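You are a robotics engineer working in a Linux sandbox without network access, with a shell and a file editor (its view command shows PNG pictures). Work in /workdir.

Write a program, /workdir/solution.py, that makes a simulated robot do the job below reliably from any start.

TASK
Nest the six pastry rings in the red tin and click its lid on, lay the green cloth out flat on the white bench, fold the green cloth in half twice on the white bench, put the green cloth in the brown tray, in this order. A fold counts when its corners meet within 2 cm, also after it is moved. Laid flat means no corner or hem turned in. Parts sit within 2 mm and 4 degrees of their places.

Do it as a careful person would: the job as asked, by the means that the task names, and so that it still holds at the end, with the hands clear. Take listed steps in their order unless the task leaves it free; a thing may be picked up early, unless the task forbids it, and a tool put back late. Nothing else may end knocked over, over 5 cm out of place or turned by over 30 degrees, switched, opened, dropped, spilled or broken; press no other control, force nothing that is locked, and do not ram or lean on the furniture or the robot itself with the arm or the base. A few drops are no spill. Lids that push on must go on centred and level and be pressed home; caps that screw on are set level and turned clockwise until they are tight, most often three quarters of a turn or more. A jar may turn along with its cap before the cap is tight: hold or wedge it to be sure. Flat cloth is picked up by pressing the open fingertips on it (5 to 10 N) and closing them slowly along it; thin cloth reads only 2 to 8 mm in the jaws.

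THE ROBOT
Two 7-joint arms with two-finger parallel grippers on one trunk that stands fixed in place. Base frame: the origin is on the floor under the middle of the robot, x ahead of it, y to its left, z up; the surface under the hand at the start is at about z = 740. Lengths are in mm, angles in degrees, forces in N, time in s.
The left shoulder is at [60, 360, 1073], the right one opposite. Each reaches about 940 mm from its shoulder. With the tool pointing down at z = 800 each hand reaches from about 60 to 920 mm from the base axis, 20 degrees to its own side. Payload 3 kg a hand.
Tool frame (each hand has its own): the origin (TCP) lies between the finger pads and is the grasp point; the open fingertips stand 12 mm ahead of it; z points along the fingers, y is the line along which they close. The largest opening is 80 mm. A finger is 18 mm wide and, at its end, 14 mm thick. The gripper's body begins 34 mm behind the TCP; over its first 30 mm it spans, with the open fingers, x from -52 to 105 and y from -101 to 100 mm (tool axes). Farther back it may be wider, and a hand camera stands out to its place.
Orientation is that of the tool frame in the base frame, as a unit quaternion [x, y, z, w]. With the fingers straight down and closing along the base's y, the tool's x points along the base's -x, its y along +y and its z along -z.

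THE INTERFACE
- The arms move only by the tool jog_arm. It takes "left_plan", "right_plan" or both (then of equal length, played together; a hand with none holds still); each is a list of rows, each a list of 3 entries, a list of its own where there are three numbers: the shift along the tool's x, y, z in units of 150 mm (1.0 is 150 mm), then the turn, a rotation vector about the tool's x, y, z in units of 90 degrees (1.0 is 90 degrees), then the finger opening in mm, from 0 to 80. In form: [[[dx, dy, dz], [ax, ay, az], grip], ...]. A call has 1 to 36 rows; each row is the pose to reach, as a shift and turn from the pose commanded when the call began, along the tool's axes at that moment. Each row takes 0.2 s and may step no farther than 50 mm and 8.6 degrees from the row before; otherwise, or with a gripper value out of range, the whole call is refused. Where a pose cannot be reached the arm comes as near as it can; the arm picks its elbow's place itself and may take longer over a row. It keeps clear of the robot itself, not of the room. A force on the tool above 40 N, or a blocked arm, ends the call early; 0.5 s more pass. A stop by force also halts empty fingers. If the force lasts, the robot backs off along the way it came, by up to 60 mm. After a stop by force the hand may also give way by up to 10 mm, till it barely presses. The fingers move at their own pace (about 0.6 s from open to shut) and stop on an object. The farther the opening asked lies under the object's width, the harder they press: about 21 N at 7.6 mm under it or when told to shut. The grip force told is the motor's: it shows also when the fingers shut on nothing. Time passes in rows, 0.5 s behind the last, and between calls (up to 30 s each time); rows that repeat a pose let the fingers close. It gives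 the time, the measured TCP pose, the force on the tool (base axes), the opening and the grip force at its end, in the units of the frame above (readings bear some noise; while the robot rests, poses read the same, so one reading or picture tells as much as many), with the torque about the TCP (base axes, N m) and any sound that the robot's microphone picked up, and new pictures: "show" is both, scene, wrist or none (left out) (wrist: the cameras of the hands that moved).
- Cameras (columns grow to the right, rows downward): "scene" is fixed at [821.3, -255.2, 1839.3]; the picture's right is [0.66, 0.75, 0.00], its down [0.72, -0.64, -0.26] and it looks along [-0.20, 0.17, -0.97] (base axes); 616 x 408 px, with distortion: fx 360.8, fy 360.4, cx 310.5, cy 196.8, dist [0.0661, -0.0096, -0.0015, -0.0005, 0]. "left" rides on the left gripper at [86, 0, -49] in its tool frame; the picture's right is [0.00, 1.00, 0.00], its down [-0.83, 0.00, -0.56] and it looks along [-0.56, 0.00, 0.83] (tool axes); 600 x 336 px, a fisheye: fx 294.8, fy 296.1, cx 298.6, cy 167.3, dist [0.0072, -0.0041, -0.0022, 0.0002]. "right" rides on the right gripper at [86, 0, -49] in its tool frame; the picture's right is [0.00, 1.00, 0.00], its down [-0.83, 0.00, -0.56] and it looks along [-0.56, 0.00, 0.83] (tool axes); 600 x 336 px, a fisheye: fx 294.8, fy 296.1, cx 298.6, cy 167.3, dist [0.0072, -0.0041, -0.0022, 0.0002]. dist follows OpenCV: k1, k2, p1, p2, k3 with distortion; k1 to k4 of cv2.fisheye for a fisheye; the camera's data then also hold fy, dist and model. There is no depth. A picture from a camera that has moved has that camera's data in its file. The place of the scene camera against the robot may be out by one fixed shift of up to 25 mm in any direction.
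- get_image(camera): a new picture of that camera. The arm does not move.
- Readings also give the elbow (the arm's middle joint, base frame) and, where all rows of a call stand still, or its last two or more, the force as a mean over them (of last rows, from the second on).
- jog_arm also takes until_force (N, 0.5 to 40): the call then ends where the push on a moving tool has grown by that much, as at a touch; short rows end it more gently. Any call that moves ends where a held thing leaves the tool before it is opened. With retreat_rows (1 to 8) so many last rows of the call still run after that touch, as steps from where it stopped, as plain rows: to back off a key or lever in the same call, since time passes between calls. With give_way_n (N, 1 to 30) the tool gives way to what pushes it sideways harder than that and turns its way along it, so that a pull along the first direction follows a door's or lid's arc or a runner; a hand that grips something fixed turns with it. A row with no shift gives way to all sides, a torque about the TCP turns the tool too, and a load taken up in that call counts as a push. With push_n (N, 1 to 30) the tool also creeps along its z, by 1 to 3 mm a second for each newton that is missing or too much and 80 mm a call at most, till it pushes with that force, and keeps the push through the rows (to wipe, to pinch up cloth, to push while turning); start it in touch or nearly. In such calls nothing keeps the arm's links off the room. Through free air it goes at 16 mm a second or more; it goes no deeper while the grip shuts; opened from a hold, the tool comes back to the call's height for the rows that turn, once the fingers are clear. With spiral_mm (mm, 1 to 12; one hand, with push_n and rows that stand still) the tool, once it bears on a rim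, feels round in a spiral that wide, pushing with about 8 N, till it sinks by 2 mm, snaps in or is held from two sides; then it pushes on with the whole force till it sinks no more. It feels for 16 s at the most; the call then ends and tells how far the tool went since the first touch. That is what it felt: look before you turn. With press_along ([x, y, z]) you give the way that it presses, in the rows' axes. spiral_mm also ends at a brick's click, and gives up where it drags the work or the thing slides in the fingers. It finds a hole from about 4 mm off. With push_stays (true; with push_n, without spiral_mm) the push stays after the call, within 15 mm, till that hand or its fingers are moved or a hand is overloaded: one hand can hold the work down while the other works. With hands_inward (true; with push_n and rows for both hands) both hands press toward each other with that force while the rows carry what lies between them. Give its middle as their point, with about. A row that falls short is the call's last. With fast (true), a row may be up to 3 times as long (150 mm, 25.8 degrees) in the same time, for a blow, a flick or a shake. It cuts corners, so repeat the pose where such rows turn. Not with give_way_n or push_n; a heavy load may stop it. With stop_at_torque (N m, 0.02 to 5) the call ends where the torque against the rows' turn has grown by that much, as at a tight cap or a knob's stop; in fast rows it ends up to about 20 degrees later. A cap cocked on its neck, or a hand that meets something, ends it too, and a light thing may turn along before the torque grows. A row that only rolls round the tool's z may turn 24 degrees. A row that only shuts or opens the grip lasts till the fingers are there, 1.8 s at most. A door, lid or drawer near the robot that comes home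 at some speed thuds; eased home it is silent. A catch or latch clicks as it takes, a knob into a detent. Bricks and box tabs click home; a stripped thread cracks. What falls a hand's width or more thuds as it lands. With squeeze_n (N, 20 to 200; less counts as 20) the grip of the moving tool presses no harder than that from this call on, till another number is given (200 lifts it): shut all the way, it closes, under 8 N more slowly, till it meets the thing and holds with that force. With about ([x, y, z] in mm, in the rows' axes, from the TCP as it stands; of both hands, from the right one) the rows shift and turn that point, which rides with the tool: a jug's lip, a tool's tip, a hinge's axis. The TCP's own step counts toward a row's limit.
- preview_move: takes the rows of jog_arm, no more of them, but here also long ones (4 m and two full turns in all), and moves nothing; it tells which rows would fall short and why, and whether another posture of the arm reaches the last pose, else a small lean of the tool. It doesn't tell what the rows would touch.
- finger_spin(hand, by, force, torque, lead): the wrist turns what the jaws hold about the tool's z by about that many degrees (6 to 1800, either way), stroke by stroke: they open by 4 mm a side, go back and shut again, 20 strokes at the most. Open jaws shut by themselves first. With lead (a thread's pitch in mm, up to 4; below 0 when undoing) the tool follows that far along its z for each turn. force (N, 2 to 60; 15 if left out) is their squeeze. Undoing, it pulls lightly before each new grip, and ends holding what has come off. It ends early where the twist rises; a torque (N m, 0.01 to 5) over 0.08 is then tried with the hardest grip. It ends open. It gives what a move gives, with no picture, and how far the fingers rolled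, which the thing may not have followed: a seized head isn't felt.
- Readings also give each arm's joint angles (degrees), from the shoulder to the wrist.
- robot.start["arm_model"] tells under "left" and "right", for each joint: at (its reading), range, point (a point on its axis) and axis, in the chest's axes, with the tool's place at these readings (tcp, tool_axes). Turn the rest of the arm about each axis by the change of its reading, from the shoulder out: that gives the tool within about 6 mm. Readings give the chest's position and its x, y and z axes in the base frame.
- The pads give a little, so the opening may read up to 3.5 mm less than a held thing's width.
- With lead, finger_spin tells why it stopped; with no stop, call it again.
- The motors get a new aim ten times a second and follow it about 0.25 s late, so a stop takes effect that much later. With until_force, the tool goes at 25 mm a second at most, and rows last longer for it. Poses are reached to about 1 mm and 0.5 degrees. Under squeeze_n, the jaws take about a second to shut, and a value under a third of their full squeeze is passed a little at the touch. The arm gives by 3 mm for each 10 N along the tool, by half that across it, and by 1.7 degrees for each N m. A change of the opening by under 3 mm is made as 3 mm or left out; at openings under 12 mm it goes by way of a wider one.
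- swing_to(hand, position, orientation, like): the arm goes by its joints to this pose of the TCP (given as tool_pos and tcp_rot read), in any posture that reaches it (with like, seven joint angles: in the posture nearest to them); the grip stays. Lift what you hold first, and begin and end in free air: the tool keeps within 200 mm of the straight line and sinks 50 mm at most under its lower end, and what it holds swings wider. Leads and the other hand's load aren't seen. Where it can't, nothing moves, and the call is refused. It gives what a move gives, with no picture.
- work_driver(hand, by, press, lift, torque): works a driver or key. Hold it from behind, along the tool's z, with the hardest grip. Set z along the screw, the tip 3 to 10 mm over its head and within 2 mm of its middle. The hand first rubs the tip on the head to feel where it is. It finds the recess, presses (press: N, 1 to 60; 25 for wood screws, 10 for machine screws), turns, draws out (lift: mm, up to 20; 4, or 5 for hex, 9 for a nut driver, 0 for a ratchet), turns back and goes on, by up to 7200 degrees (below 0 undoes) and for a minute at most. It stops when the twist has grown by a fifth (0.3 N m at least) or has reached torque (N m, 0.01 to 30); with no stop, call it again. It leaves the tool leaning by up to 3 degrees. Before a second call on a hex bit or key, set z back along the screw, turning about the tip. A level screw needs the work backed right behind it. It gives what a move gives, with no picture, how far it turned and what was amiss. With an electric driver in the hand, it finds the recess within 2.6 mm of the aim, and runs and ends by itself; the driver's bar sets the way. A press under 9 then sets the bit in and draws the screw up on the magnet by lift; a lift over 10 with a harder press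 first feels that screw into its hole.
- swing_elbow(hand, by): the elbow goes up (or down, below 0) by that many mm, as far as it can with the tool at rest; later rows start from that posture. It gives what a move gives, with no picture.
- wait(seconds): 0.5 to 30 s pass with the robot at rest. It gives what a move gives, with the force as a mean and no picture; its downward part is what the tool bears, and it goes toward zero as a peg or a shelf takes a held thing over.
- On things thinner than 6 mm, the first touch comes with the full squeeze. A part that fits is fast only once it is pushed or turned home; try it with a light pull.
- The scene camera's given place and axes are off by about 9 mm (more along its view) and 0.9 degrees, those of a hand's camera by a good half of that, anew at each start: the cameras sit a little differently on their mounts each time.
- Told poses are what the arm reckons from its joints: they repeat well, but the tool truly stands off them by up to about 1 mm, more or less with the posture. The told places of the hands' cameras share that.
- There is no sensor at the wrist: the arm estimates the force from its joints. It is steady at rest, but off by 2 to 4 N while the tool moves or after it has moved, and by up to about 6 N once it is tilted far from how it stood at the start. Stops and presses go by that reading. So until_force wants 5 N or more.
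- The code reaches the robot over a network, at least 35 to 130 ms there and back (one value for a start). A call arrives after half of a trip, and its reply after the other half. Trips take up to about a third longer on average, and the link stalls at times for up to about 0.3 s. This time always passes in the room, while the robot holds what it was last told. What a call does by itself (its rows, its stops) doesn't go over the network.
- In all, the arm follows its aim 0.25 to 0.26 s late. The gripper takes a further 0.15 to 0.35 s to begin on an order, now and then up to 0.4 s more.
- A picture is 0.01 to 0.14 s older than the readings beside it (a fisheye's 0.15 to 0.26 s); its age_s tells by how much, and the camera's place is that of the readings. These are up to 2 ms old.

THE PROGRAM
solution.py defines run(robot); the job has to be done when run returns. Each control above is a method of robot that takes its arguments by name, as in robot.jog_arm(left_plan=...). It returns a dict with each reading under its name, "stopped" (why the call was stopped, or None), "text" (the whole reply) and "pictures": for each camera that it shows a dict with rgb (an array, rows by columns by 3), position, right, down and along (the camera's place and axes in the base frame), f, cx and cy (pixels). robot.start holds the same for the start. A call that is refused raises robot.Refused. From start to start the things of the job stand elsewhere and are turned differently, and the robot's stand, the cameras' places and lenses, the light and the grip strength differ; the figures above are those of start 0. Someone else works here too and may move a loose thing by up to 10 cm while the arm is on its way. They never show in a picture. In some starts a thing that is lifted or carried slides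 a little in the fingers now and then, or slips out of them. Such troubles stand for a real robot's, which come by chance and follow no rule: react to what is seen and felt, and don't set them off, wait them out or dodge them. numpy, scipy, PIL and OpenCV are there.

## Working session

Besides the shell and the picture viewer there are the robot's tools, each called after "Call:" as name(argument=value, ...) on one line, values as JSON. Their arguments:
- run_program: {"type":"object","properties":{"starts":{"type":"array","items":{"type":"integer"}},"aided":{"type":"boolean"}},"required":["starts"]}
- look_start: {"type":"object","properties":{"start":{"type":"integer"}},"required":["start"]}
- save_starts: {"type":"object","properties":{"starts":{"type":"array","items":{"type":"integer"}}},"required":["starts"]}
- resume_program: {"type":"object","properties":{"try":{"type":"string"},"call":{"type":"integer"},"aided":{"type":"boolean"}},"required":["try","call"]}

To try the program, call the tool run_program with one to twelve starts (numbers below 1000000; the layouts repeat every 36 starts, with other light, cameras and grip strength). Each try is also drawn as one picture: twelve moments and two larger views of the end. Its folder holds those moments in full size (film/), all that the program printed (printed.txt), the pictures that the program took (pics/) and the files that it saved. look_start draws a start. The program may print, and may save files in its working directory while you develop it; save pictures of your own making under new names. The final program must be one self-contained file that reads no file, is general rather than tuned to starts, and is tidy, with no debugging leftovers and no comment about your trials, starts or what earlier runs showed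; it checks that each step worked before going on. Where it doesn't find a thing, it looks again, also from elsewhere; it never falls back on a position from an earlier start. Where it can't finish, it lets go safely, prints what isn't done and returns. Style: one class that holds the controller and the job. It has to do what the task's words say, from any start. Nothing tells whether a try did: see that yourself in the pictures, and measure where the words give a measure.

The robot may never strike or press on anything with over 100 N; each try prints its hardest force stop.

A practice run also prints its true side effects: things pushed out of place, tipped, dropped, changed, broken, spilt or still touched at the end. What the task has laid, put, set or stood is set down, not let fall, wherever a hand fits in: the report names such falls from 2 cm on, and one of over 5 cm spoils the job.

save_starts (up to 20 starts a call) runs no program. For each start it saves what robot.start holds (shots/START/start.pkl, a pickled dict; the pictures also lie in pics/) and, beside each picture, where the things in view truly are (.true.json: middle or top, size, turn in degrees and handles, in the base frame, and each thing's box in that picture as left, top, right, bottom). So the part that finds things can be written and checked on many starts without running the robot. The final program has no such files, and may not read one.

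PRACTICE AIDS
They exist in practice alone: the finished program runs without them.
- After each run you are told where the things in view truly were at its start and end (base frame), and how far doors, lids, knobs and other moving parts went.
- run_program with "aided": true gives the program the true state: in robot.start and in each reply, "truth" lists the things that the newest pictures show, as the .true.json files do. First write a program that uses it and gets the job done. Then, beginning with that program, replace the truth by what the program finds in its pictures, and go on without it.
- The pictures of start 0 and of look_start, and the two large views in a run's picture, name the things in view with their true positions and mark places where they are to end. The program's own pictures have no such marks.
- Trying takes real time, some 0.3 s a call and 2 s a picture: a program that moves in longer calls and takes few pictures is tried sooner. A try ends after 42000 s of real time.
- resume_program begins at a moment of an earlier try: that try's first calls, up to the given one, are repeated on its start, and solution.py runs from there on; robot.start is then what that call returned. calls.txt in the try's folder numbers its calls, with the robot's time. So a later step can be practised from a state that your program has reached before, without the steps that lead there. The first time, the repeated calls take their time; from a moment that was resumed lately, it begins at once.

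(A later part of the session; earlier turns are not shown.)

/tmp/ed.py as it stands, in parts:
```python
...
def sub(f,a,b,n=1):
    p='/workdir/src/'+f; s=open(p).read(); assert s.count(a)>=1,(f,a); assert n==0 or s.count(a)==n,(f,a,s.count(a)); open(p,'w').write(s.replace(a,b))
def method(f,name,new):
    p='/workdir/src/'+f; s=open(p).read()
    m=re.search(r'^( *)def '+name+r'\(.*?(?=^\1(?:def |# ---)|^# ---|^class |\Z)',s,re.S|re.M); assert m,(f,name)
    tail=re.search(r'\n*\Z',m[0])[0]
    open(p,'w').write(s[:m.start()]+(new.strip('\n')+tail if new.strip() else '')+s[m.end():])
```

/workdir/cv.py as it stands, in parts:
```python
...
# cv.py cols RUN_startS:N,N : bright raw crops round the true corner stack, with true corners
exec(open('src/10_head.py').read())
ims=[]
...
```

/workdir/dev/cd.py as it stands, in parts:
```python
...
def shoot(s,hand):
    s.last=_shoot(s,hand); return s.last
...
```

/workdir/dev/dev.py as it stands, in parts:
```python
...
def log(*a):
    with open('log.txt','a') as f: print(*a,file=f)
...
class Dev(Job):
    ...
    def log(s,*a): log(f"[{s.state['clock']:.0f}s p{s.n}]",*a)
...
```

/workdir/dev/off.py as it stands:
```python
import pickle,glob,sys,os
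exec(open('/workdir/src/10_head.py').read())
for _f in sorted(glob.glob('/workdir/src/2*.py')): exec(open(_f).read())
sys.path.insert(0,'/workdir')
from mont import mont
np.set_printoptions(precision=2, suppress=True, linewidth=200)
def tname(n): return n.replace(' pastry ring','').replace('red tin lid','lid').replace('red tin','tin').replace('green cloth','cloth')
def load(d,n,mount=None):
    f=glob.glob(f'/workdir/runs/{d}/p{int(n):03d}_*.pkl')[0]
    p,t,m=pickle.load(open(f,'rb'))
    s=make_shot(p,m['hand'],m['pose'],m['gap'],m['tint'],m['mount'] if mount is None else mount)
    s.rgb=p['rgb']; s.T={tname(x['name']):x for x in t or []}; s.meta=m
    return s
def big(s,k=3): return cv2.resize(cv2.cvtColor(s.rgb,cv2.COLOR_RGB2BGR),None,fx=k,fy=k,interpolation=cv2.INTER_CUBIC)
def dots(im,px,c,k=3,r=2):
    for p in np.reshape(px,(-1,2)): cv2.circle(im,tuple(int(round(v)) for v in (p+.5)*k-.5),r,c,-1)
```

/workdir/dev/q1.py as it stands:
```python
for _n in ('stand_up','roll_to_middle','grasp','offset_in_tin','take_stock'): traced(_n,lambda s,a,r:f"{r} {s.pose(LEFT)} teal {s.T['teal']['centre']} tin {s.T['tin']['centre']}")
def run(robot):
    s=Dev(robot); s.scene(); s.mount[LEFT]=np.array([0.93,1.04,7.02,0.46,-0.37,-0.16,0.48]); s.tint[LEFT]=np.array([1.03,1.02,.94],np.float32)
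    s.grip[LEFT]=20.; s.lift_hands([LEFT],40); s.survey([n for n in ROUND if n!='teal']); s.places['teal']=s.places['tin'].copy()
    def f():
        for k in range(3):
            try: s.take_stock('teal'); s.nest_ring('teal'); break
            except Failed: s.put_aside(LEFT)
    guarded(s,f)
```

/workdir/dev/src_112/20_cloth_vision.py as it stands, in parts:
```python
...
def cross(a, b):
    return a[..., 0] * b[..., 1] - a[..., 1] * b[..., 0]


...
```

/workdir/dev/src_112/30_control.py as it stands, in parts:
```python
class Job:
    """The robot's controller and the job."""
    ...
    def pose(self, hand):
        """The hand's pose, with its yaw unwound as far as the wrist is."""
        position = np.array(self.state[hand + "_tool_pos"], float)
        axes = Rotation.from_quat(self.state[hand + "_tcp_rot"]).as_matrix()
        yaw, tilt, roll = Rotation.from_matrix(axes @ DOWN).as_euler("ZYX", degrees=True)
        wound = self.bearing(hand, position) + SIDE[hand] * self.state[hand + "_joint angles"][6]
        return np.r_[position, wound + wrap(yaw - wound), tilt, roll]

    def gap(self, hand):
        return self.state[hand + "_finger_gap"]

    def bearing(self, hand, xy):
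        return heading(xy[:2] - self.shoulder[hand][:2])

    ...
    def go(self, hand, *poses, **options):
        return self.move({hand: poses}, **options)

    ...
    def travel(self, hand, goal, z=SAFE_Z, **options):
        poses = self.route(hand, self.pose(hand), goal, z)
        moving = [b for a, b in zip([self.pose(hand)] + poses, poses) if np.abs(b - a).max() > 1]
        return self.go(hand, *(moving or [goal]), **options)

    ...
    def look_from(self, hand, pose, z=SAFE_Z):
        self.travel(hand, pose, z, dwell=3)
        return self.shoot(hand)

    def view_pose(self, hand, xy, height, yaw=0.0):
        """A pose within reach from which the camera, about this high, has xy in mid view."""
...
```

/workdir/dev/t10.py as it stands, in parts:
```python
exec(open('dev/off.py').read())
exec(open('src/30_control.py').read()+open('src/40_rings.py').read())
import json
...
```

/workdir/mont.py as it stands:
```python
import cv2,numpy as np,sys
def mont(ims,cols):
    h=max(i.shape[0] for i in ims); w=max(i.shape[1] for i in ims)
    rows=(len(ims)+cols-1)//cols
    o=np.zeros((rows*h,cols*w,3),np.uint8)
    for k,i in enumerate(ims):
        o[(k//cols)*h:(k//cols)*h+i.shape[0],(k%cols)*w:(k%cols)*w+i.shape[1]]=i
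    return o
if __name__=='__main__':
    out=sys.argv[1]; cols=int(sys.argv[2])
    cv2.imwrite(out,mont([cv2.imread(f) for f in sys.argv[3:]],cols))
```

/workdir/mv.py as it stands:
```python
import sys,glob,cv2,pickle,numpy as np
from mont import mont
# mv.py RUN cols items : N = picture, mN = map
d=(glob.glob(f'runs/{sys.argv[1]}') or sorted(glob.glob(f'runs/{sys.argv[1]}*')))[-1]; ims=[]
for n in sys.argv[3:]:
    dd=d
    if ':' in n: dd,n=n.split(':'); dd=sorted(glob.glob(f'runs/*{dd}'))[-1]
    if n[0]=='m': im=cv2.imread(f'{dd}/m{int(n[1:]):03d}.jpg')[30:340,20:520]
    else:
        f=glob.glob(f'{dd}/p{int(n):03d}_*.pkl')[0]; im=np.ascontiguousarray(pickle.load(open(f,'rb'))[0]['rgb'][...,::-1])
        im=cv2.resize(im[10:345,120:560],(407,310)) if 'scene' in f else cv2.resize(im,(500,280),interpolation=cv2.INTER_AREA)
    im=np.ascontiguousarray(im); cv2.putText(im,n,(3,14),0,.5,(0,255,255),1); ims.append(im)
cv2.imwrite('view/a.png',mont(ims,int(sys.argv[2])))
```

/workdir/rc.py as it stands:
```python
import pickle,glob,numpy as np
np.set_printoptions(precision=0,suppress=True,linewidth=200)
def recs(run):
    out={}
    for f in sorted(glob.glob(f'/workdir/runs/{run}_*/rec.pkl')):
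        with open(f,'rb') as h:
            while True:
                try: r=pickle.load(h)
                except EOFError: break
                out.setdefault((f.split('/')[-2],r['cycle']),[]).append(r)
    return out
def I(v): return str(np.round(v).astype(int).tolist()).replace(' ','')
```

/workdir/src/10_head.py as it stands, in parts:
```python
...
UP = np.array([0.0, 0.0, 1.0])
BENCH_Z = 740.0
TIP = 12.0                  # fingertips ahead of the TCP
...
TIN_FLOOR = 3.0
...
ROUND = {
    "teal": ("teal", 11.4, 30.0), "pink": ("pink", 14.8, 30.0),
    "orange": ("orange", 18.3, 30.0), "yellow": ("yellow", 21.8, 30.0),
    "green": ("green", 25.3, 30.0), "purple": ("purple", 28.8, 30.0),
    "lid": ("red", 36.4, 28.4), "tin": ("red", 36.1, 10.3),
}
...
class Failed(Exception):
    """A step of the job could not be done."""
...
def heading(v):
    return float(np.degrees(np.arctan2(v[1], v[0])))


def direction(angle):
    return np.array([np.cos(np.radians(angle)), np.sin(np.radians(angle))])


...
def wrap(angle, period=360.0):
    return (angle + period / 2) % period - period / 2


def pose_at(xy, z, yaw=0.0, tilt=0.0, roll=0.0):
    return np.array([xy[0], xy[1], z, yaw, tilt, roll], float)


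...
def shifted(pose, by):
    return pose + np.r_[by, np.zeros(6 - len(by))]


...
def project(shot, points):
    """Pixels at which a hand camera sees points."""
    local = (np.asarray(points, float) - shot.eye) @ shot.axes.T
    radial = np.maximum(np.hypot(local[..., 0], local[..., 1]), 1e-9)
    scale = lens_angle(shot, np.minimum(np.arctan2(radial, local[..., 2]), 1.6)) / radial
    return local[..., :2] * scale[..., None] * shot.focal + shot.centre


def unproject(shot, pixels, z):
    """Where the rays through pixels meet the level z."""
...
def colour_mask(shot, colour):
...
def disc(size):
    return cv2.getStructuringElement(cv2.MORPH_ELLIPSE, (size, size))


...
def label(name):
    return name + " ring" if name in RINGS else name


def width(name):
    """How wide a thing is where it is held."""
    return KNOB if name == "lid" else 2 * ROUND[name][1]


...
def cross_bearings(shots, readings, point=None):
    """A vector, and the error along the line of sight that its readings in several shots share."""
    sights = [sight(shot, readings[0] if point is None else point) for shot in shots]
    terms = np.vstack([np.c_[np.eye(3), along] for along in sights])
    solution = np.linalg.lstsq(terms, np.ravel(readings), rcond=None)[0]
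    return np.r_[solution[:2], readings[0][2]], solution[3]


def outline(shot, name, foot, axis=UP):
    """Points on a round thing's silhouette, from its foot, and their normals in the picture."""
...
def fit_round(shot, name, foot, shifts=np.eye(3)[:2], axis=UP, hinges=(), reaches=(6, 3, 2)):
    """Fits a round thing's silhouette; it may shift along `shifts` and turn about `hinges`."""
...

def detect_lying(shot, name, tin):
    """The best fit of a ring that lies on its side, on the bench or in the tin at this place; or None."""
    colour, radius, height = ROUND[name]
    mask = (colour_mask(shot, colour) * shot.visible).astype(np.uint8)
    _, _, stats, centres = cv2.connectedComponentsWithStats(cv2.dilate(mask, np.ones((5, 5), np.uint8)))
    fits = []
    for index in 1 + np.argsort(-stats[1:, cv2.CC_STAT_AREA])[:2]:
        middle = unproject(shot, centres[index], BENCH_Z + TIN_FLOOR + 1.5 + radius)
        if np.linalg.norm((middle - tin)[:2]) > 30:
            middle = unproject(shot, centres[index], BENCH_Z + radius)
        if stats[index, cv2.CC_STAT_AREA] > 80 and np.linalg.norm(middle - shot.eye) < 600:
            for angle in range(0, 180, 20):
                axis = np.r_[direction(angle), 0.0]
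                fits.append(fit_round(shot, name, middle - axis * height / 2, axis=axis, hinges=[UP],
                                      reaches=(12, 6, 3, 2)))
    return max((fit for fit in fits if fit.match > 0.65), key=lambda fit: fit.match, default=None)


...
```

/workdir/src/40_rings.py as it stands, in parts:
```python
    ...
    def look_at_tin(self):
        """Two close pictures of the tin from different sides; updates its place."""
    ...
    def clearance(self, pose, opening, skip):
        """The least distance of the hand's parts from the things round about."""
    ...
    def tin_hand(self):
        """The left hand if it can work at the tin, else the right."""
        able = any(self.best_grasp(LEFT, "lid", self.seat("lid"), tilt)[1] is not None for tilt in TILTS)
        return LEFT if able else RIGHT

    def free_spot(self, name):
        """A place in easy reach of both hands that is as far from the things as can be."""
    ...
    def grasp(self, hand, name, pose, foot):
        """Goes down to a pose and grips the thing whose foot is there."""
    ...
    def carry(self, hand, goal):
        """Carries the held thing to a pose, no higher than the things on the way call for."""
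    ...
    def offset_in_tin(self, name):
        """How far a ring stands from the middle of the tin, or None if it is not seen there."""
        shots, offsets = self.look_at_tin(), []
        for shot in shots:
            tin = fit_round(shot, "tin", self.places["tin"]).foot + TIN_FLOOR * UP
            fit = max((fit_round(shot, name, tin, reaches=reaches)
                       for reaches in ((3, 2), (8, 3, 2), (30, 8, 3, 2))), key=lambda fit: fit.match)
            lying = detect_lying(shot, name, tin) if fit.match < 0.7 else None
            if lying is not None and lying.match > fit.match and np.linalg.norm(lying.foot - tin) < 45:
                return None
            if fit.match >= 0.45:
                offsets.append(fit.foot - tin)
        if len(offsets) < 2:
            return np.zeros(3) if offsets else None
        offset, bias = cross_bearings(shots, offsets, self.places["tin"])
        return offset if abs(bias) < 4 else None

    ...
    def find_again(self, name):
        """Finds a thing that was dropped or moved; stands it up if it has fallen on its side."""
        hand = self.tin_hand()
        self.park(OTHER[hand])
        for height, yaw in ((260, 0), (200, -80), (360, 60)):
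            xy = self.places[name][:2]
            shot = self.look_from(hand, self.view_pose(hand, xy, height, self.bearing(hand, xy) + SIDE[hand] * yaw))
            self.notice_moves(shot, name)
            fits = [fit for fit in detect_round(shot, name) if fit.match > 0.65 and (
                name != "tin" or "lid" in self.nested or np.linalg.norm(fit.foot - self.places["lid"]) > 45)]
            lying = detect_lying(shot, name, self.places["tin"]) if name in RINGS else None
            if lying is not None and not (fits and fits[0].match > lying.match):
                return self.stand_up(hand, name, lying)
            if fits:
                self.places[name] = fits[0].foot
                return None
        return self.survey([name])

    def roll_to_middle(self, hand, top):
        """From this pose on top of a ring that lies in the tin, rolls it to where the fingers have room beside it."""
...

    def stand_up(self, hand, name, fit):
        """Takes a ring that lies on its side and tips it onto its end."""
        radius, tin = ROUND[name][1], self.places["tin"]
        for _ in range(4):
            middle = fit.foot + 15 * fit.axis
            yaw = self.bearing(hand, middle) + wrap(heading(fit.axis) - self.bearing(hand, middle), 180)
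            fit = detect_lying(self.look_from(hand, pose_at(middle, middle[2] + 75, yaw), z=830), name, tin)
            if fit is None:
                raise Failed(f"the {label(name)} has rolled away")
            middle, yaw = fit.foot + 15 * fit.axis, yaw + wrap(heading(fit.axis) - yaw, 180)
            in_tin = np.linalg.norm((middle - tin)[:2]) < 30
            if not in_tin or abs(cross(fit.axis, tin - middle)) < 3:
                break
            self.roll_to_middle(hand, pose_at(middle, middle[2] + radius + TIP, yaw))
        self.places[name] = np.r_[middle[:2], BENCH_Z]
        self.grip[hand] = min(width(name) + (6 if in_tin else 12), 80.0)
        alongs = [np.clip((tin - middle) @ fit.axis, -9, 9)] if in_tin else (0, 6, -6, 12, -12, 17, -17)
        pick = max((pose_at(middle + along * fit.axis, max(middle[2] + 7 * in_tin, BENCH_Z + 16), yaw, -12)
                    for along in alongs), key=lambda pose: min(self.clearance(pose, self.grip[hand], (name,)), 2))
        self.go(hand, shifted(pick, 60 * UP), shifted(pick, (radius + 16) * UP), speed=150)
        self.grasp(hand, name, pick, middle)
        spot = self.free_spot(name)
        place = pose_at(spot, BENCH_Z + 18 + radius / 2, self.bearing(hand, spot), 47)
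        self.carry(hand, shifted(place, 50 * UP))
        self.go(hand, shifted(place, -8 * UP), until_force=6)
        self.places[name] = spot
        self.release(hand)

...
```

Call:
resume_program(try="112_start122", call=41, aided=true)

```text
start 122: the program ran to its end; ended at 231 s after 87 calls; force stops 0; side effects: none; picture: runs/114_start122/film.png
truly, at the start (base frame, mm): red tin middle [501.0, 84.0, 750.0], turned -54.0 degrees; purple pastry ring middle [480.0, 530.0, 755.0], turned -45.0 degrees; green pastry ring middle [503.0, 332.0, 755.0], turned 155.0 degrees; yellow pastry ring middle [641.0, 435.0, 755.0], turned 102.0 degrees; orange pastry ring middle [832.0, 461.0, 755.0], turned -144.0 degrees; pink pastry ring middle [536.0, 209.0, 755.0], turned 134.0 degrees; teal pastry ring middle [831.0, 354.0, 755.0], turned -102.0 degrees; red tin lid middle [899.0, 198.0, 764.0], turned -155.0 degrees; green cloth middle [639.0, -111.0, 760.0], its own corners [[615.0, 18.0, 742.0], [692.0, -61.0, 741.0], [664.0, -163.0, 761.0], [536.0, -212.0, 741.0]], 24% lying open; white bench top [760.0, -10.0, 740.0], turned -90.0 degrees; shift tray top [620.0, -410.0, 744.0], turned -90.0 degrees; brown tray middle [620.0, -410.0, 755.0], turned -90.0 degrees; blue tape gun middle [279.0, 965.0, 769.0], turned 0.0 degrees
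truly, at the end (base frame, mm): red tin middle [501.0, 84.0, 750.0], turned -54.0 degrees; purple pastry ring middle [480.0, 530.0, 755.0], turned -45.0 degrees; green pastry ring middle [503.0, 332.0, 755.0], turned 155.0 degrees; yellow pastry ring middle [641.0, 435.0, 755.0], turned 102.0 degrees; orange pastry ring middle [832.0, 461.0, 755.0], turned -144.0 degrees; pink pastry ring middle [536.0, 209.0, 755.0], turned 134.0 degrees; teal pastry ring middle [503.0, 89.0, 756.0], turned -50.0 degrees; red tin lid middle [899.0, 198.0, 764.0], turned -155.0 degrees; green cloth middle [639.0, -111.0, 760.0], its own corners [[615.0, 18.0, 742.0], [692.0, -61.0, 741.0], [664.0, -163.0, 761.0], [536.0, -212.0, 741.0]], 24% lying open; white bench top [760.0, -10.0, 740.0], turned -90.0 degrees; shift tray top [620.0, -410.0, 744.0], turned -90.0 degrees; brown tray middle [620.0, -410.0, 755.0], turned -90.0 degrees
```

```bash
cd /workdir; cut -c1-190 runs/114_start122/log.txt; python3 mv.py 114_start122 3 7 8 9 10 11 12
```

```text
[97s p6] offset_in_tin teal None [ 500.5   84.   823.8 -167.    -0.1    0.2] teal [507.0, 85.0, 756.0] tin [501.0, 84.0, 750.0]
[124s p10] pinch left [503.4  89.  779.3  40.    0.   -0.1] Fz 6 gap 0.0
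[126s p10] roll_to_middle left None [502.7  88.8 784.7  39.9   0.1   0. ] teal [507.0, 85.0, 756.0] tin [501.0, 84.0, 750.0]
[133s p11] grasp FAILED the grasp of the teal ring missed
[133s p11] stand_up FAILED the grasp of the teal ring missed
[133s p11] find_again FAILED the grasp of the teal ring missed
[133s p11] take_stock FAILED the grasp of the teal ring missed
[138s p13] offset_in_tin teal None [500.1  84.2 824.1 -47.2   0.3   0.1] teal [503.0, 89.0, 756.0] tin [501.0, 84.0, 750.0]
[180s p25] find_again FAILED the teal ring is not found
[180s p25] take_stock FAILED the teal ring is not found
[187s p27] offset_in_tin teal None [ 500.9   84.5  824.5 -121.8   -0.1   -0.2] teal [503.0, 89.0, 756.0] tin [501.0, 84.0, 750.0]
[231s p39] find_again FAILED the teal ring is not found
[231s p39] take_stock FAILED the teal ring is not found
[231s p39] END real 172
```

View /workdir/view/a.png

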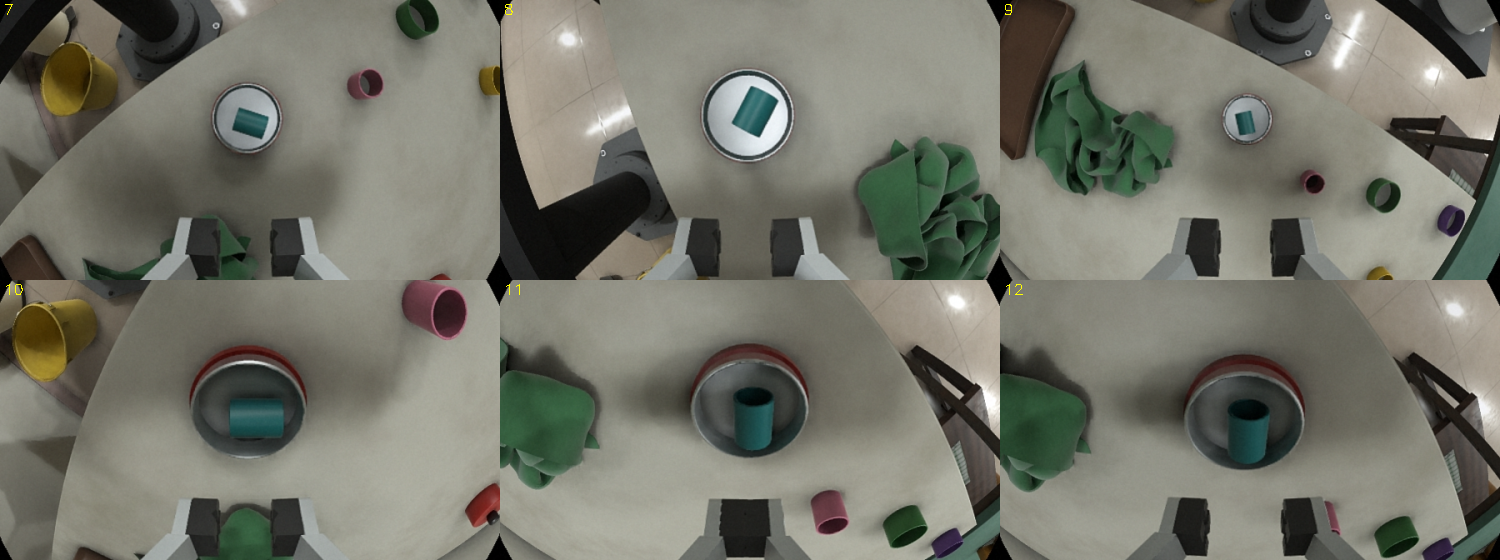

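```bash
cd /workdir; cat > /tmp/c2.py <<'E'
exec(open('/workdir/dev/off.py').read())
import time
def silhouette(shot, name, middle, axis):
    points = outline(shot, name, middle - 15 * axis, axis)[0] + middle - 15 * axis
    return cv2.convexHull(project(shot, points).astype(np.float32))
def centroid(hull):
    m = cv2.moments(hull)
    return np.array([m["m10"], m["m01"]]) / max(m["m00"], 1e-6)
def lying2(shot, name, tin):
    colour, radius, height = ROUND[name]
    mask = cv2.morphologyEx((colour_mask(shot, colour) * shot.visible).astype(np.uint8), cv2.MORPH_CLOSE, disc(7))
    fits = []
    for contour in cv2.findContours(mask, cv2.RETR_EXTERNAL, cv2.CHAIN_APPROX_SIMPLE)[0]:
        patch = cv2.convexHull(contour).astype(np.float32)
        if cv2.contourArea(patch) < 150: continue
        in_tin = np.linalg.norm((unproject(shot, centroid(patch), tin[2] + 16) - tin)[:2]) < 30
        for axis in [UP] + [np.r_[direction(angle), 0.0] for angle in range(0, 180, 4)]:
            z = BENCH_Z + 4.5 * in_tin + (height / 2 if axis is UP else radius)
            middle = unproject(shot, centroid(patch), z)
            middle = unproject(shot, 2 * centroid(patch) - centroid(silhouette(shot, name, middle, axis)), z)
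            shape = silhouette(shot, name, middle, axis)
            common = cv2.intersectConvexConvex(patch, shape)[0]
            fits.append(SimpleNamespace(middle=middle, axis=axis, match=common / (cv2.contourArea(patch) + cv2.contourArea(shape) - common)))
    return fits
def test(d,n,name):
    s=load(d,n)
    if name not in s.T or 'tin' not in s.T: return
    t=time.time(); f=lying2(s,name,np.r_[s.T['tin']['centre'][:2],BENCH_Z])
    if not f: return
    b=max((x for x in f if x.axis is not UP),key=lambda x:x.match); u=max(x.match for x in f if x.axis is UP)
    print(d,n,name,f"up {u:.2f} lying {b.match:.2f} ax {heading(b.axis):.0f}",b.middle-s.T[name]['centre'],f"{time.time()-t:.1f}s")
for n in range(5,17): test('114_start122',n,'teal')
for n in (16,17,18,19,22,23): test('112_start122',n,'teal')
for n in (7,9,10,11): 
    for k in ('pink','green','purple'): test('114_start122',n,k)
for d in ('112_start136','112_start130'):
    for l in open(f'runs/{d}/log.txt'):
        w=l.split()
        if len(w)==4 and w[2]=='nest_ring': n=int(w[1][1:-1]); test(d,n,w[3])
E
python3 /tmp/c2.py; grep -l "stand_up" runs/*/log.txt | head
```

```text
114_start122 5 teal up 0.60 lying 0.95 ax 40 [-1.07  0.21 -0.1 ] 0.0s
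114_start122 6 teal up 0.77 lying 0.88 ax 36 [ 1.02  0.29 -0.1 ] 0.0s
114_start122 7 teal up 0.65 lying 0.97 ax 40 [-1.17 -0.26 -0.1 ] 0.1s
114_start122 8 teal up 0.68 lying 0.97 ax 40 [-0.92  0.45 -0.1 ] 0.1s
114_start122 9 teal up 0.61 lying 0.92 ax 40 [-0.83  0.06 -0.1 ] 0.1s
114_start122 10 teal up 0.59 lying 0.93 ax 40 [-1.15  0.13 -0.1 ] 0.0s
114_start122 11 teal up 0.66 lying 0.67 ax 68 [-2.25  5.74  0.9 ] 0.1s
114_start122 12 teal up 0.68 lying 0.67 ax 68 [-2.53  5.83 -0.1 ] 0.1s
114_start122 13 teal up 0.74 lying 0.73 ax 116 [-3.24  5.24 -0.1 ] 0.0s
114_start122 14 teal up 0.65 lying 0.97 ax 40 [-0.69  0.31 -0.1 ] 0.1s
114_start122 15 teal up 0.67 lying 0.97 ax 40 [-0.38  0.55 -0.1 ] 0.1s
114_start122 16 teal up 0.61 lying 0.93 ax 40 [-0.32  0.42 -0.1 ] 0.1s
112_start122 16 teal up 0.59 lying 0.95 ax 40 [-0.9   0.15 -0.1 ] 0.0s
112_start122 17 teal up 0.78 lying 0.98 ax 40 [-1.06  0.19 -0.1 ] 0.0s
112_start122 18 teal up 0.73 lying 0.92 ax 40 [-0.07  1.15 -0.1 ] 0.0s
112_start122 19 teal up 0.59 lying 0.98 ax 40 [-0.98  0.35 -0.1 ] 0.1s
112_start122 22 teal up 0.52 lying 0.61 ax 44 [-0.13  7.29  0.9 ] 0.0s
112_start122 23 teal up 0.63 lying 0.90 ax 40 [-0.09  2.21  0.9 ] 0.0s
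114_start122 7 pink up 0.97 lying 0.90 ax 72 [-0.78  1.59 -0.2 ] 0.0s
114_start122 7 green up 0.91 lying 0.91 ax 152 [  1.07 -12.27  10.3 ] 0.1s
114_start122 9 pink up 0.94 lying 0.85 ax 68 [-0.67  1.46 -0.2 ] 0.0s
114_start122 9 green up 0.98 lying 0.93 ax 92 [-0.61 -7.19 10.3 ] 0.2s
114_start122 9 purple up 0.97 lying 0.90 ax 144 [  0.39 -16.67  13.8 ] 0.0s
114_start122 10 pink up 0.97 lying 0.91 ax 32 [-0.02  1.99 -0.2 ] 0.0s
114_start122 10 green up 0.77 lying 0.87 ax 32 [  76.15 -346.04   10.3 ] 0.0s
114_start122 11 pink up 0.77 lying 0.84 ax 68 [-3.1   0.39 -0.2 ] 0.0s
114_start122 11 green up 0.94 lying 0.77 ax 8 [ -7.87 -27.39  10.3 ] 0.1s
114_start122 11 purple up 0.93 lying 0.63 ax 152 [ -5.05 -58.07  13.8 ] 0.0s
112_start136 24 teal up 0.96 lying 0.86 ax 56 [-2.81 -3.11 -3.1 ] 0.0s
112_start136 28 pink up 0.74 lying 0.73 ax 52 [-0.79  4.48  0.3 ] 0.0s
112_start136 32 orange up 0.91 lying 0.85 ax 68 [2.71 5.6  3.8 ] 0.0s
112_start136 38 yellow up 0.53 lying 0.60 ax 52 [-4.75 -1.28  7.3 ] 0.0s
112_start136 42 green up 0.87 lying 0.88 ax 12 [ 8.03  8.51 10.8 ] 0.1s
112_start136 46 purple up 0.89 lying 0.79 ax 104 [ 5.81 13.02 14.3 ] 0.0s
112_start130 18 teal up 0.96 lying 0.86 ax 68 [-2.57 -3.44 -3.1 ] 0.0s
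112_start130 22 pink up 0.82 lying 0.78 ax 80 [0.47 3.62 0.3 ] 0.0s
112_start130 26 orange up 0.88 lying 0.84 ax 84 [0.12 4.92 3.8 ] 0.0s
112_start130 30 yellow up 0.83 lying 0.89 ax 84 [0.88 9.07 7.3 ] 0.0s
112_start130 34 green up 0.87 lying 0.88 ax 32 [ 4.77 10.13 10.8 ] 0.0s
112_start130 40 purple up 0.90 lying 0.82 ax 28 [ 5.75 10.66 14.3 ] 0.0s
runs/114_start122/log.txt
```

```bash
cd /workdir; cat > /tmp/e2.py <<'E'
exec(open('/workdir/dev/ed.py').read())
method('10_head.py','detect_lying','''def centroid(polygon):
    moments = cv2.moments(polygon)
    return np.array([moments["m10"], moments["m01"]]) / max(moments["m00"], 1e-6)


def cover(shot, name, patch, axis, z):
    """How well a ring with this axis, and its middle at this height, can cover a convex patch of a picture."""
    def silhouette(middle):
        foot = middle - axis * ROUND[name][2] / 2
        return cv2.convexHull(project(shot, foot + outline(shot, name, foot, axis)[0]).astype(np.float32))

    middle = unproject(shot, 2 * centroid(patch) - centroid(silhouette(unproject(shot, centroid(patch), z))), z)
    shape = silhouette(middle)
    common = cv2.intersectConvexConvex(patch, shape)[0]
    return SimpleNamespace(middle=middle, axis=axis,
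                           match=common / (cv2.contourArea(patch) + cv2.contourArea(shape) - common))


def detect_lying(shot, name, tin):
    """The best fit of a ring that lies on its side, on the bench or in the tin at this place; or None."""
    colour, radius, height = ROUND[name]
    mask = cv2.morphologyEx((colour_mask(shot, colour) * shot.visible).astype(np.uint8), cv2.MORPH_CLOSE, disc(7))
    fits = []
    for contour in cv2.findContours(mask, cv2.RETR_EXTERNAL, cv2.CHAIN_APPROX_SIMPLE)[0]:
        patch = cv2.convexHull(contour).astype(np.float32)
        middle = unproject(shot, centroid(patch), BENCH_Z + radius)
        if cv2.contourArea(patch) > 150 and np.linalg.norm(middle - shot.eye) < 600:
            floor = BENCH_Z + (TIN_FLOOR + 1.5) * (np.linalg.norm((middle - tin)[:2]) < 30)
            fit = max((cover(shot, name, patch, np.r_[direction(angle), 0.0], floor + radius)
                       for angle in range(0, 180, 4)), key=lambda fit: fit.match)
            if fit.match > max(0.88, cover(shot, name, patch, UP, floor + height / 2).match + 0.07):
                fits.append(fit)
    return max(fits, key=lambda fit: fit.match, default=None)
''')
sub('40_rings.py','''            lying = detect_lying(shot, name, tin) if fit.match < 0.7 else None
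            if lying is not None and lying.match > fit.match and np.linalg.norm(lying.foot - tin) < 45:''','''            lying = detect_lying(shot, name, tin) if fit.match < 0.7 else None
            if lying is not None and np.linalg.norm((lying.middle - tin)[:2]) < 30:''')
sub('40_rings.py','''            if lying is not None and not (fits and fits[0].match > lying.match):
                return self.stand_up(hand, name, lying)''','''            if lying is not None and not (fits and fits[0].match > 0.85):
                return self.stand_up(hand, name, lying.middle)''')
sub('40_rings.py','''    def stand_up(self, hand, name, fit):
        """Takes a ring that lies on its side and tips it onto its end."""''','''    def stand_up(self, hand, name, middle):
        """Takes a ring that lies on its side at this place and tips it onto its end."""''')
sub('40_rings.py','''            middle = fit.foot + 15 * fit.axis
            yaw = self.bearing(hand, middle) + wrap(heading(fit.axis) - self.bearing(hand, middle), 180)
            fit = detect_lying(self.look_from(hand, pose_at(middle, middle[2] + 75, yaw), z=830), name, tin)
''','''            yaw = self.bearing(hand, middle)
            fit = detect_lying(self.look_from(hand, self.view_pose(hand, middle[:2], 190, yaw), z=830), name, tin)
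''')
sub('40_rings.py','middle, yaw = fit.foot + 15 * fit.axis, yaw','middle, yaw = fit.middle, yaw')
E
python3 /tmp/e2.py; ./build.sh dev/cd.py dev/h0.py dev/n0.py dev/q1.py
```

```text
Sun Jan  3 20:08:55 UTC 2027
```

Call:
resume_program(try="112_start122", call=41, aided=true)

```text
start 122: the program ran to its end; ended at 135 s after 35 calls; force stops 0; side effects: none; picture: runs/115_start122/film.png
truly, at the start (base frame, mm): red tin middle [501.0, 84.0, 750.0], turned -54.0 degrees; purple pastry ring middle [480.0, 530.0, 755.0], turned -45.0 degrees; green pastry ring middle [503.0, 332.0, 755.0], turned 155.0 degrees; yellow pastry ring middle [641.0, 435.0, 755.0], turned 102.0 degrees; orange pastry ring middle [832.0, 461.0, 755.0], turned -144.0 degrees; pink pastry ring middle [536.0, 209.0, 755.0], turned 134.0 degrees; teal pastry ring middle [831.0, 354.0, 755.0], turned -102.0 degrees; red tin lid middle [899.0, 198.0, 764.0], turned -155.0 degrees; green cloth middle [639.0, -111.0, 760.0], its own corners [[615.0, 18.0, 742.0], [692.0, -61.0, 741.0], [664.0, -163.0, 761.0], [536.0, -212.0, 741.0]], 24% lying open; white bench top [760.0, -10.0, 740.0], turned -90.0 degrees; shift tray top [620.0, -410.0, 744.0], turned -90.0 degrees; brown tray middle [620.0, -410.0, 755.0], turned -90.0 degrees; blue tape gun middle [279.0, 965.0, 769.0], turned 0.0 degrees
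truly, at the end (base frame, mm): red tin middle [501.0, 85.0, 750.0], turned -54.0 degrees; purple pastry ring middle [480.0, 530.0, 755.0], turned -45.0 degrees; green pastry ring middle [503.0, 332.0, 755.0], turned 155.0 degrees; yellow pastry ring middle [641.0, 435.0, 755.0], turned 102.0 degrees; orange pastry ring middle [832.0, 461.0, 755.0], turned -144.0 degrees; pink pastry ring middle [536.0, 209.0, 755.0], turned 134.0 degrees; teal pastry ring middle [504.0, 89.0, 756.0], turned -50.0 degrees; red tin lid middle [899.0, 198.0, 764.0], turned -155.0 degrees; green cloth middle [639.0, -111.0, 760.0], its own corners [[615.0, 18.0, 742.0], [692.0, -61.0, 741.0], [664.0, -163.0, 761.0], [536.0, -212.0, 741.0]], 24% lying open; white bench top [760.0, -10.0, 740.0], turned -90.0 degrees; shift tray top [620.0, -410.0, 744.0], turned -90.0 degrees; brown tray middle [620.0, -410.0, 755.0], turned -90.0 degrees
```

```bash
cd /workdir; cut -c1-190 runs/115_start122/log.txt
```

```text
[97s p6] offset_in_tin teal None [ 499.6   83.9  824.1 -182.1    0.2   -0.1] teal [507.0, 85.0, 756.0] tin [501.0, 84.0, 750.0]
[112s p8] pinch left [503.   88.6 779.5  40.2   0.1  -0.1] Fz 5 gap 0.0
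[114s p8] roll_to_middle left None [502.8  88.9 785.4  40.2   0.1  -0.1] teal [507.0, 85.0, 756.0] tin [501.0, 84.0, 750.0]
[124s p9] grasp FAILED the grasp of the teal ring missed
[124s p9] stand_up FAILED the grasp of the teal ring missed
[124s p9] find_again FAILED the grasp of the teal ring missed
[124s p9] take_stock FAILED the grasp of the teal ring missed
[130s p11] offset_in_tin teal [0. 0. 0.] [500.2  84.7 824.1 -46.7  -0.   -0.1] teal [504.0, 89.0, 756.0] tin [501.0, 85.0, 750.0]
[130s p11] take_stock teal None [500.2  84.7 824.1 -46.7  -0.   -0.1] teal [504.0, 89.0, 756.0] tin [501.0, 85.0, 750.0]
[135s p13] offset_in_tin teal [0. 0. 0.] [ 499.9   85.8  823.6 -136.8    0.3   -0.1] teal [504.0, 89.0, 756.0] tin [501.0, 85.0, 750.0]
[135s p13] nest_ring teal 
[135s p13] END real 64
```

```bash
cd /workdir; cat > /tmp/e3.py <<'E'
exec(open('/workdir/dev/ed.py').read())
method('40_rings.py','offset_in_tin','''    def lying_at(self, name, place):
        """The fit of a ring that lies on its side at a place, seen from above; or None."""
        hand = self.tin_hand()
        shot = self.look_from(hand, self.view_pose(hand, place[:2], 190, self.bearing(hand, place)), z=830)
        return detect_lying(shot, name, self.places["tin"])

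    def offset_in_tin(self, name):
        """How far a ring stands from the middle of the tin, or None if it is not seen to stand there."""
        shots, offsets, matches = self.look_at_tin(), [], []
        for shot in shots:
            tin = fit_round(shot, "tin", self.places["tin"]).foot + TIN_FLOOR * UP
            fit = max((fit_round(shot, name, tin, reaches=reaches)
                       for reaches in ((3, 2), (8, 3, 2), (30, 8, 3, 2))), key=lambda fit: fit.match)
            offsets.append(fit.foot - tin)
            matches.append(fit.match)
        if max(matches) < 0.45 or max(matches) < 0.75 and self.lying_at(name, self.places["tin"]):
            return None
        if min(matches) < 0.45:
            return np.zeros(3)
        offset, bias = cross_bearings(shots, offsets, self.places["tin"])
        return offset if abs(bias) < 4 else None
''')
method('40_rings.py','stand_up','''    def stand_up(self, hand, name, middle):
        """Takes a ring that lies on its side at this place and tips it onto its end."""
        radius, tin = ROUND[name][1], self.places["tin"]
        for _ in range(4):
            fit = self.lying_at(name, middle)
            if fit is None:
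                raise Failed(f"the {label(name)} has rolled away")
            middle, bearing = fit.middle, self.bearing(hand, fit.middle)
            yaw, in_tin = bearing + wrap(heading(fit.axis) - bearing, 180), np.linalg.norm((middle - tin)[:2]) < 30
            if not in_tin or abs(cross(fit.axis, tin - middle)) < 1.5:
                break
            self.roll_to_middle(hand, pose_at(middle, middle[2] + radius + TIP, yaw))
        self.places[name] = np.r_[middle[:2], BENCH_Z]
        self.grip[hand] = min(width(name) + (3 if in_tin else 12), 80.0)
        picks = [pose_at(tin, middle[2] + 9, yaw, -12)] if in_tin else [
            pose_at(middle + along * fit.axis, max(middle[2], BENCH_Z + 16), yaw, -12) for along in (0, 6, -6, 12, -12, 17, -17)]
        pick = max(picks, key=lambda pose: min(self.clearance(pose, self.grip[hand], (name,)), 2))
        self.travel(hand, shifted(pick, (radius + 16) * UP), z=pick[2] + 60, speed=150)
        self.grasp(hand, name, pick, middle)
        spot = self.free_spot(name)
        place = pose_at(spot, BENCH_Z + 18 + radius / 2, self.bearing(hand, spot), 47)
        self.carry(hand, shifted(place, 50 * UP))
        self.go(hand, shifted(place, -8 * UP), until_force=6)
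        self.places[name] = spot
        self.release(hand)
''')
E
python3 /tmp/e3.py; cat >> dev/q1.py <<'E'
_rel=Job.release
def release(s,h): s.log('release at',s.pose(h),s.gap(h),s.grip[h],s.state['stopped']); s.shoot(h); _rel(s,h)
Job.release=release
E
./build.sh dev/cd.py dev/h0.py dev/n0.py dev/q1.py
```

```text
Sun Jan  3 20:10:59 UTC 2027
```

Call:
resume_program(try="112_start122", call=41, aided=true)

```text
start 122: the program ran to its end; ended at 161 s after 56 calls; force stops 0; side effects: none; picture: runs/116_start122/film.png
truly, at the start (base frame, mm): red tin middle [501.0, 84.0, 750.0], turned -54.0 degrees; purple pastry ring middle [480.0, 530.0, 755.0], turned -45.0 degrees; green pastry ring middle [503.0, 332.0, 755.0], turned 155.0 degrees; yellow pastry ring middle [641.0, 435.0, 755.0], turned 102.0 degrees; orange pastry ring middle [832.0, 461.0, 755.0], turned -144.0 degrees; pink pastry ring middle [536.0, 209.0, 755.0], turned 134.0 degrees; teal pastry ring middle [831.0, 354.0, 755.0], turned -102.0 degrees; red tin lid middle [899.0, 198.0, 764.0], turned -155.0 degrees; green cloth middle [639.0, -111.0, 760.0], its own corners [[615.0, 18.0, 742.0], [692.0, -61.0, 741.0], [664.0, -163.0, 761.0], [536.0, -212.0, 741.0]], 24% lying open; white bench top [760.0, -10.0, 740.0], turned -90.0 degrees; shift tray top [620.0, -410.0, 744.0], turned -90.0 degrees; brown tray middle [620.0, -410.0, 755.0], turned -90.0 degrees; blue tape gun middle [279.0, 965.0, 769.0], turned 0.0 degrees
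truly, at the end (base frame, mm): red tin middle [501.0, 84.0, 750.0], turned -54.0 degrees; purple pastry ring middle [480.0, 530.0, 755.0], turned -45.0 degrees; green pastry ring middle [503.0, 332.0, 755.0], turned 155.0 degrees; yellow pastry ring middle [641.0, 435.0, 755.0], turned 102.0 degrees; orange pastry ring middle [832.0, 461.0, 755.0], turned -144.0 degrees; pink pastry ring middle [536.0, 209.0, 755.0], turned 134.0 degrees; teal pastry ring middle [502.0, 84.0, 759.0], turned 157.0 degrees; red tin lid middle [899.0, 198.0, 764.0], turned -155.0 degrees; green cloth middle [639.0, -111.0, 760.0], its own corners [[615.0, 18.0, 742.0], [692.0, -61.0, 741.0], [664.0, -163.0, 761.0], [536.0, -212.0, 741.0]], 24% lying open; white bench top [760.0, -10.0, 740.0], turned -90.0 degrees; shift tray top [620.0, -410.0, 744.0], turned -90.0 degrees; brown tray middle [620.0, -410.0, 755.0], turned -90.0 degrees
```

```bash
cd /workdir; cut -c1-190 runs/116_start122/log.txt
```

```text
[97s p6] offset_in_tin teal None [ 500.4   84.1  824.2 -182.3    0.1   -0.1] teal [507.0, 85.0, 756.0] tin [501.0, 84.0, 750.0]
[112s p8] pinch left [502.8  88.6 779.5  39.7   0.1   0.3] Fz 5 gap 0.0
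[114s p8] roll_to_middle left None [502.6  89.  785.8  39.7   0.1   0.4] teal [507.0, 85.0, 756.0] tin [501.0, 84.0, 750.0]
[124s p9] grasp left teal None [500.4  85.2 765.5  40.  -11.7   0. ] teal [504.0, 88.0, 756.0] tin [501.0, 84.0, 750.0]
[131s p9] release at [631.3 132.7 767.5 -21.9  47.1  -0.2] 22.2 0.0 stopped in row 2 (left hand): the force on the tool changed by as much as was asked; the commanded pose now lies on the ro
[134s p10] stand_up left teal None [632.3 133.6 807.  -21.4  47.2   0.4] teal [626.0, 135.0, 759.0] tin [501.0, 84.0, 750.0]
[134s p10] find_again teal 
[134s p10] take_stock teal None [632.3 133.6 807.  -21.4  47.2   0.4] teal [626.0, 135.0, 759.0] tin [501.0, 84.0, 750.0]
[143s p12] grasp left teal None [644.4 129.8 772.2 -21.7   0.1  -0.1] teal [644.0, 130.0, 755.0] tin [501.0, 84.0, 750.0]
[154s p13] release at [501.6  83.8 777.2 -32.    0.1   0.1] 22.2 0.0 stopped in row 1 (left hand): the force on the tool changed by as much as was asked; the commanded pose now lies on the r
[161s p16] offset_in_tin teal [ 0.6 -0.1  0. ] [ 500.6   84.1  824.1 -121.8    0.     0.2] teal [502.0, 84.0, 759.0] tin [501.0, 84.0, 750.0]
[161s p16] nest_ring teal 
[161s p16] END real 106
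```

```bash
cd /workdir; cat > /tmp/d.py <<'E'
exec(open('/workdir/dev/off.py').read())
from rc import recs
ims=[]
k=0
for key,rs in recs('112').items():
    for r in rs:
        if r['kind']=='inspect' and len(r['mean'])==2:
            k+=1
            if k%4: continue
            for n in (r['n']-2,r['n']-1,r['n']):
                try: s=load(key[0],n)
                except Exception: continue
                im=cv2.resize(cv2.cvtColor(s.rgb,cv2.COLOR_RGB2BGR),None,fx=.55,fy=.55,interpolation=cv2.INTER_AREA); im=np.clip(im*1.5,0,255).astype(np.uint8)
                cv2.putText(im,f"{key[0][-3:]}:{n}",(2,12),0,.4,(0,255,255)); ims.append(im)
ims=ims[:24]
cv2.imwrite('view/a.png',np.vstack([np.hstack(ims[i:i+6]) for i in range(0,24,6)]))
E
python3 /tmp/d.py; sed -n 95,150p src/20_cloth_vision.py
```

```text
    sides = np.roll(corners, -1, axis=0) - corners
    return SimpleNamespace(
        corners=corners, middle=corners.mean(axis=0), axis=wrap(heading(sides[0] - sides[2]), 180),
        lengths=np.linalg.norm(sides[::2], axis=1), breadths=np.linalg.norm(sides[1::2], axis=1),
        rough=max(abs(depth_in(corners, xy)) for xy in points[::3]),
        blunt=np.linalg.norm(nearest(points, corners) - corners, axis=1).max())


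def measures(rectangle, length, breadth, margin):
    """Whether an outline is a rectangle whose sides are this long, within a margin."""
    errors = np.r_[rectangle.lengths - length, rectangle.breadths - breadth]
    return max(*np.abs(errors), rectangle.rough, rectangle.blunt) < margin


def lies_flat(points):
    """Whether an outline is that of the whole cloth, with no corner or hem turned in."""
    rectangle = fit_rectangle(points)
    return area(points) > 0.945 * LENGTH * BREADTH and measures(rectangle, LENGTH, BREADTH, 21) and rectangle.blunt < 11


def lies_folded(points, folds):
    """Whether an outline is that of the cloth folded in half once or twice."""
    length, breadth = (BREADTH + 5, LENGTH / 2 - 12) if folds == 1 else (LENGTH / 2 - 9, BREADTH / 2 - 4)
    return measures(fit_rectangle(points, snap=0), length, breadth, 21)


def ahead(pair, distance, z):
    """A pair shifted forward, square to its line, and set at a height."""
    x, y = np.array(pair[:2]) + distance * direction(pair.line - 90)
    return pair._replace(x=x, y=y, z=z)


def splay(span):
    """The tilt that keeps the wrists apart when the hands are this close."""
    return float(np.clip((span - 260) / 5, -12, 0))


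def inward(line, hand, toe=45.0):
    """The way into the cloth from the corner that a hand holds, if the cloth lies ahead of this line."""
    return direction(line - 90 - SIDE[hand] * toe)


def side_corners(points, line, side):
    """The corners of a rectangle's rear (1) or front (-1) side, which runs along about this line."""
    corners = fit_rectangle(points).corners
    return {hand: corners[np.argmin(corners @ inward(line, hand, 90 - 45 * side))] for hand in HANDS}


def far_right_corner(points):
    """The corner at which the twice folded cloth is closed, and the heading of its far side."""
    tips = side_corners(points, 90.0, -1)
    return tips[RIGHT], heading(tips[LEFT] - tips[RIGHT])


def closed_corner(line):
    """From the middle of the twice folded cloth, which lies along this line, to where it is held."""
```

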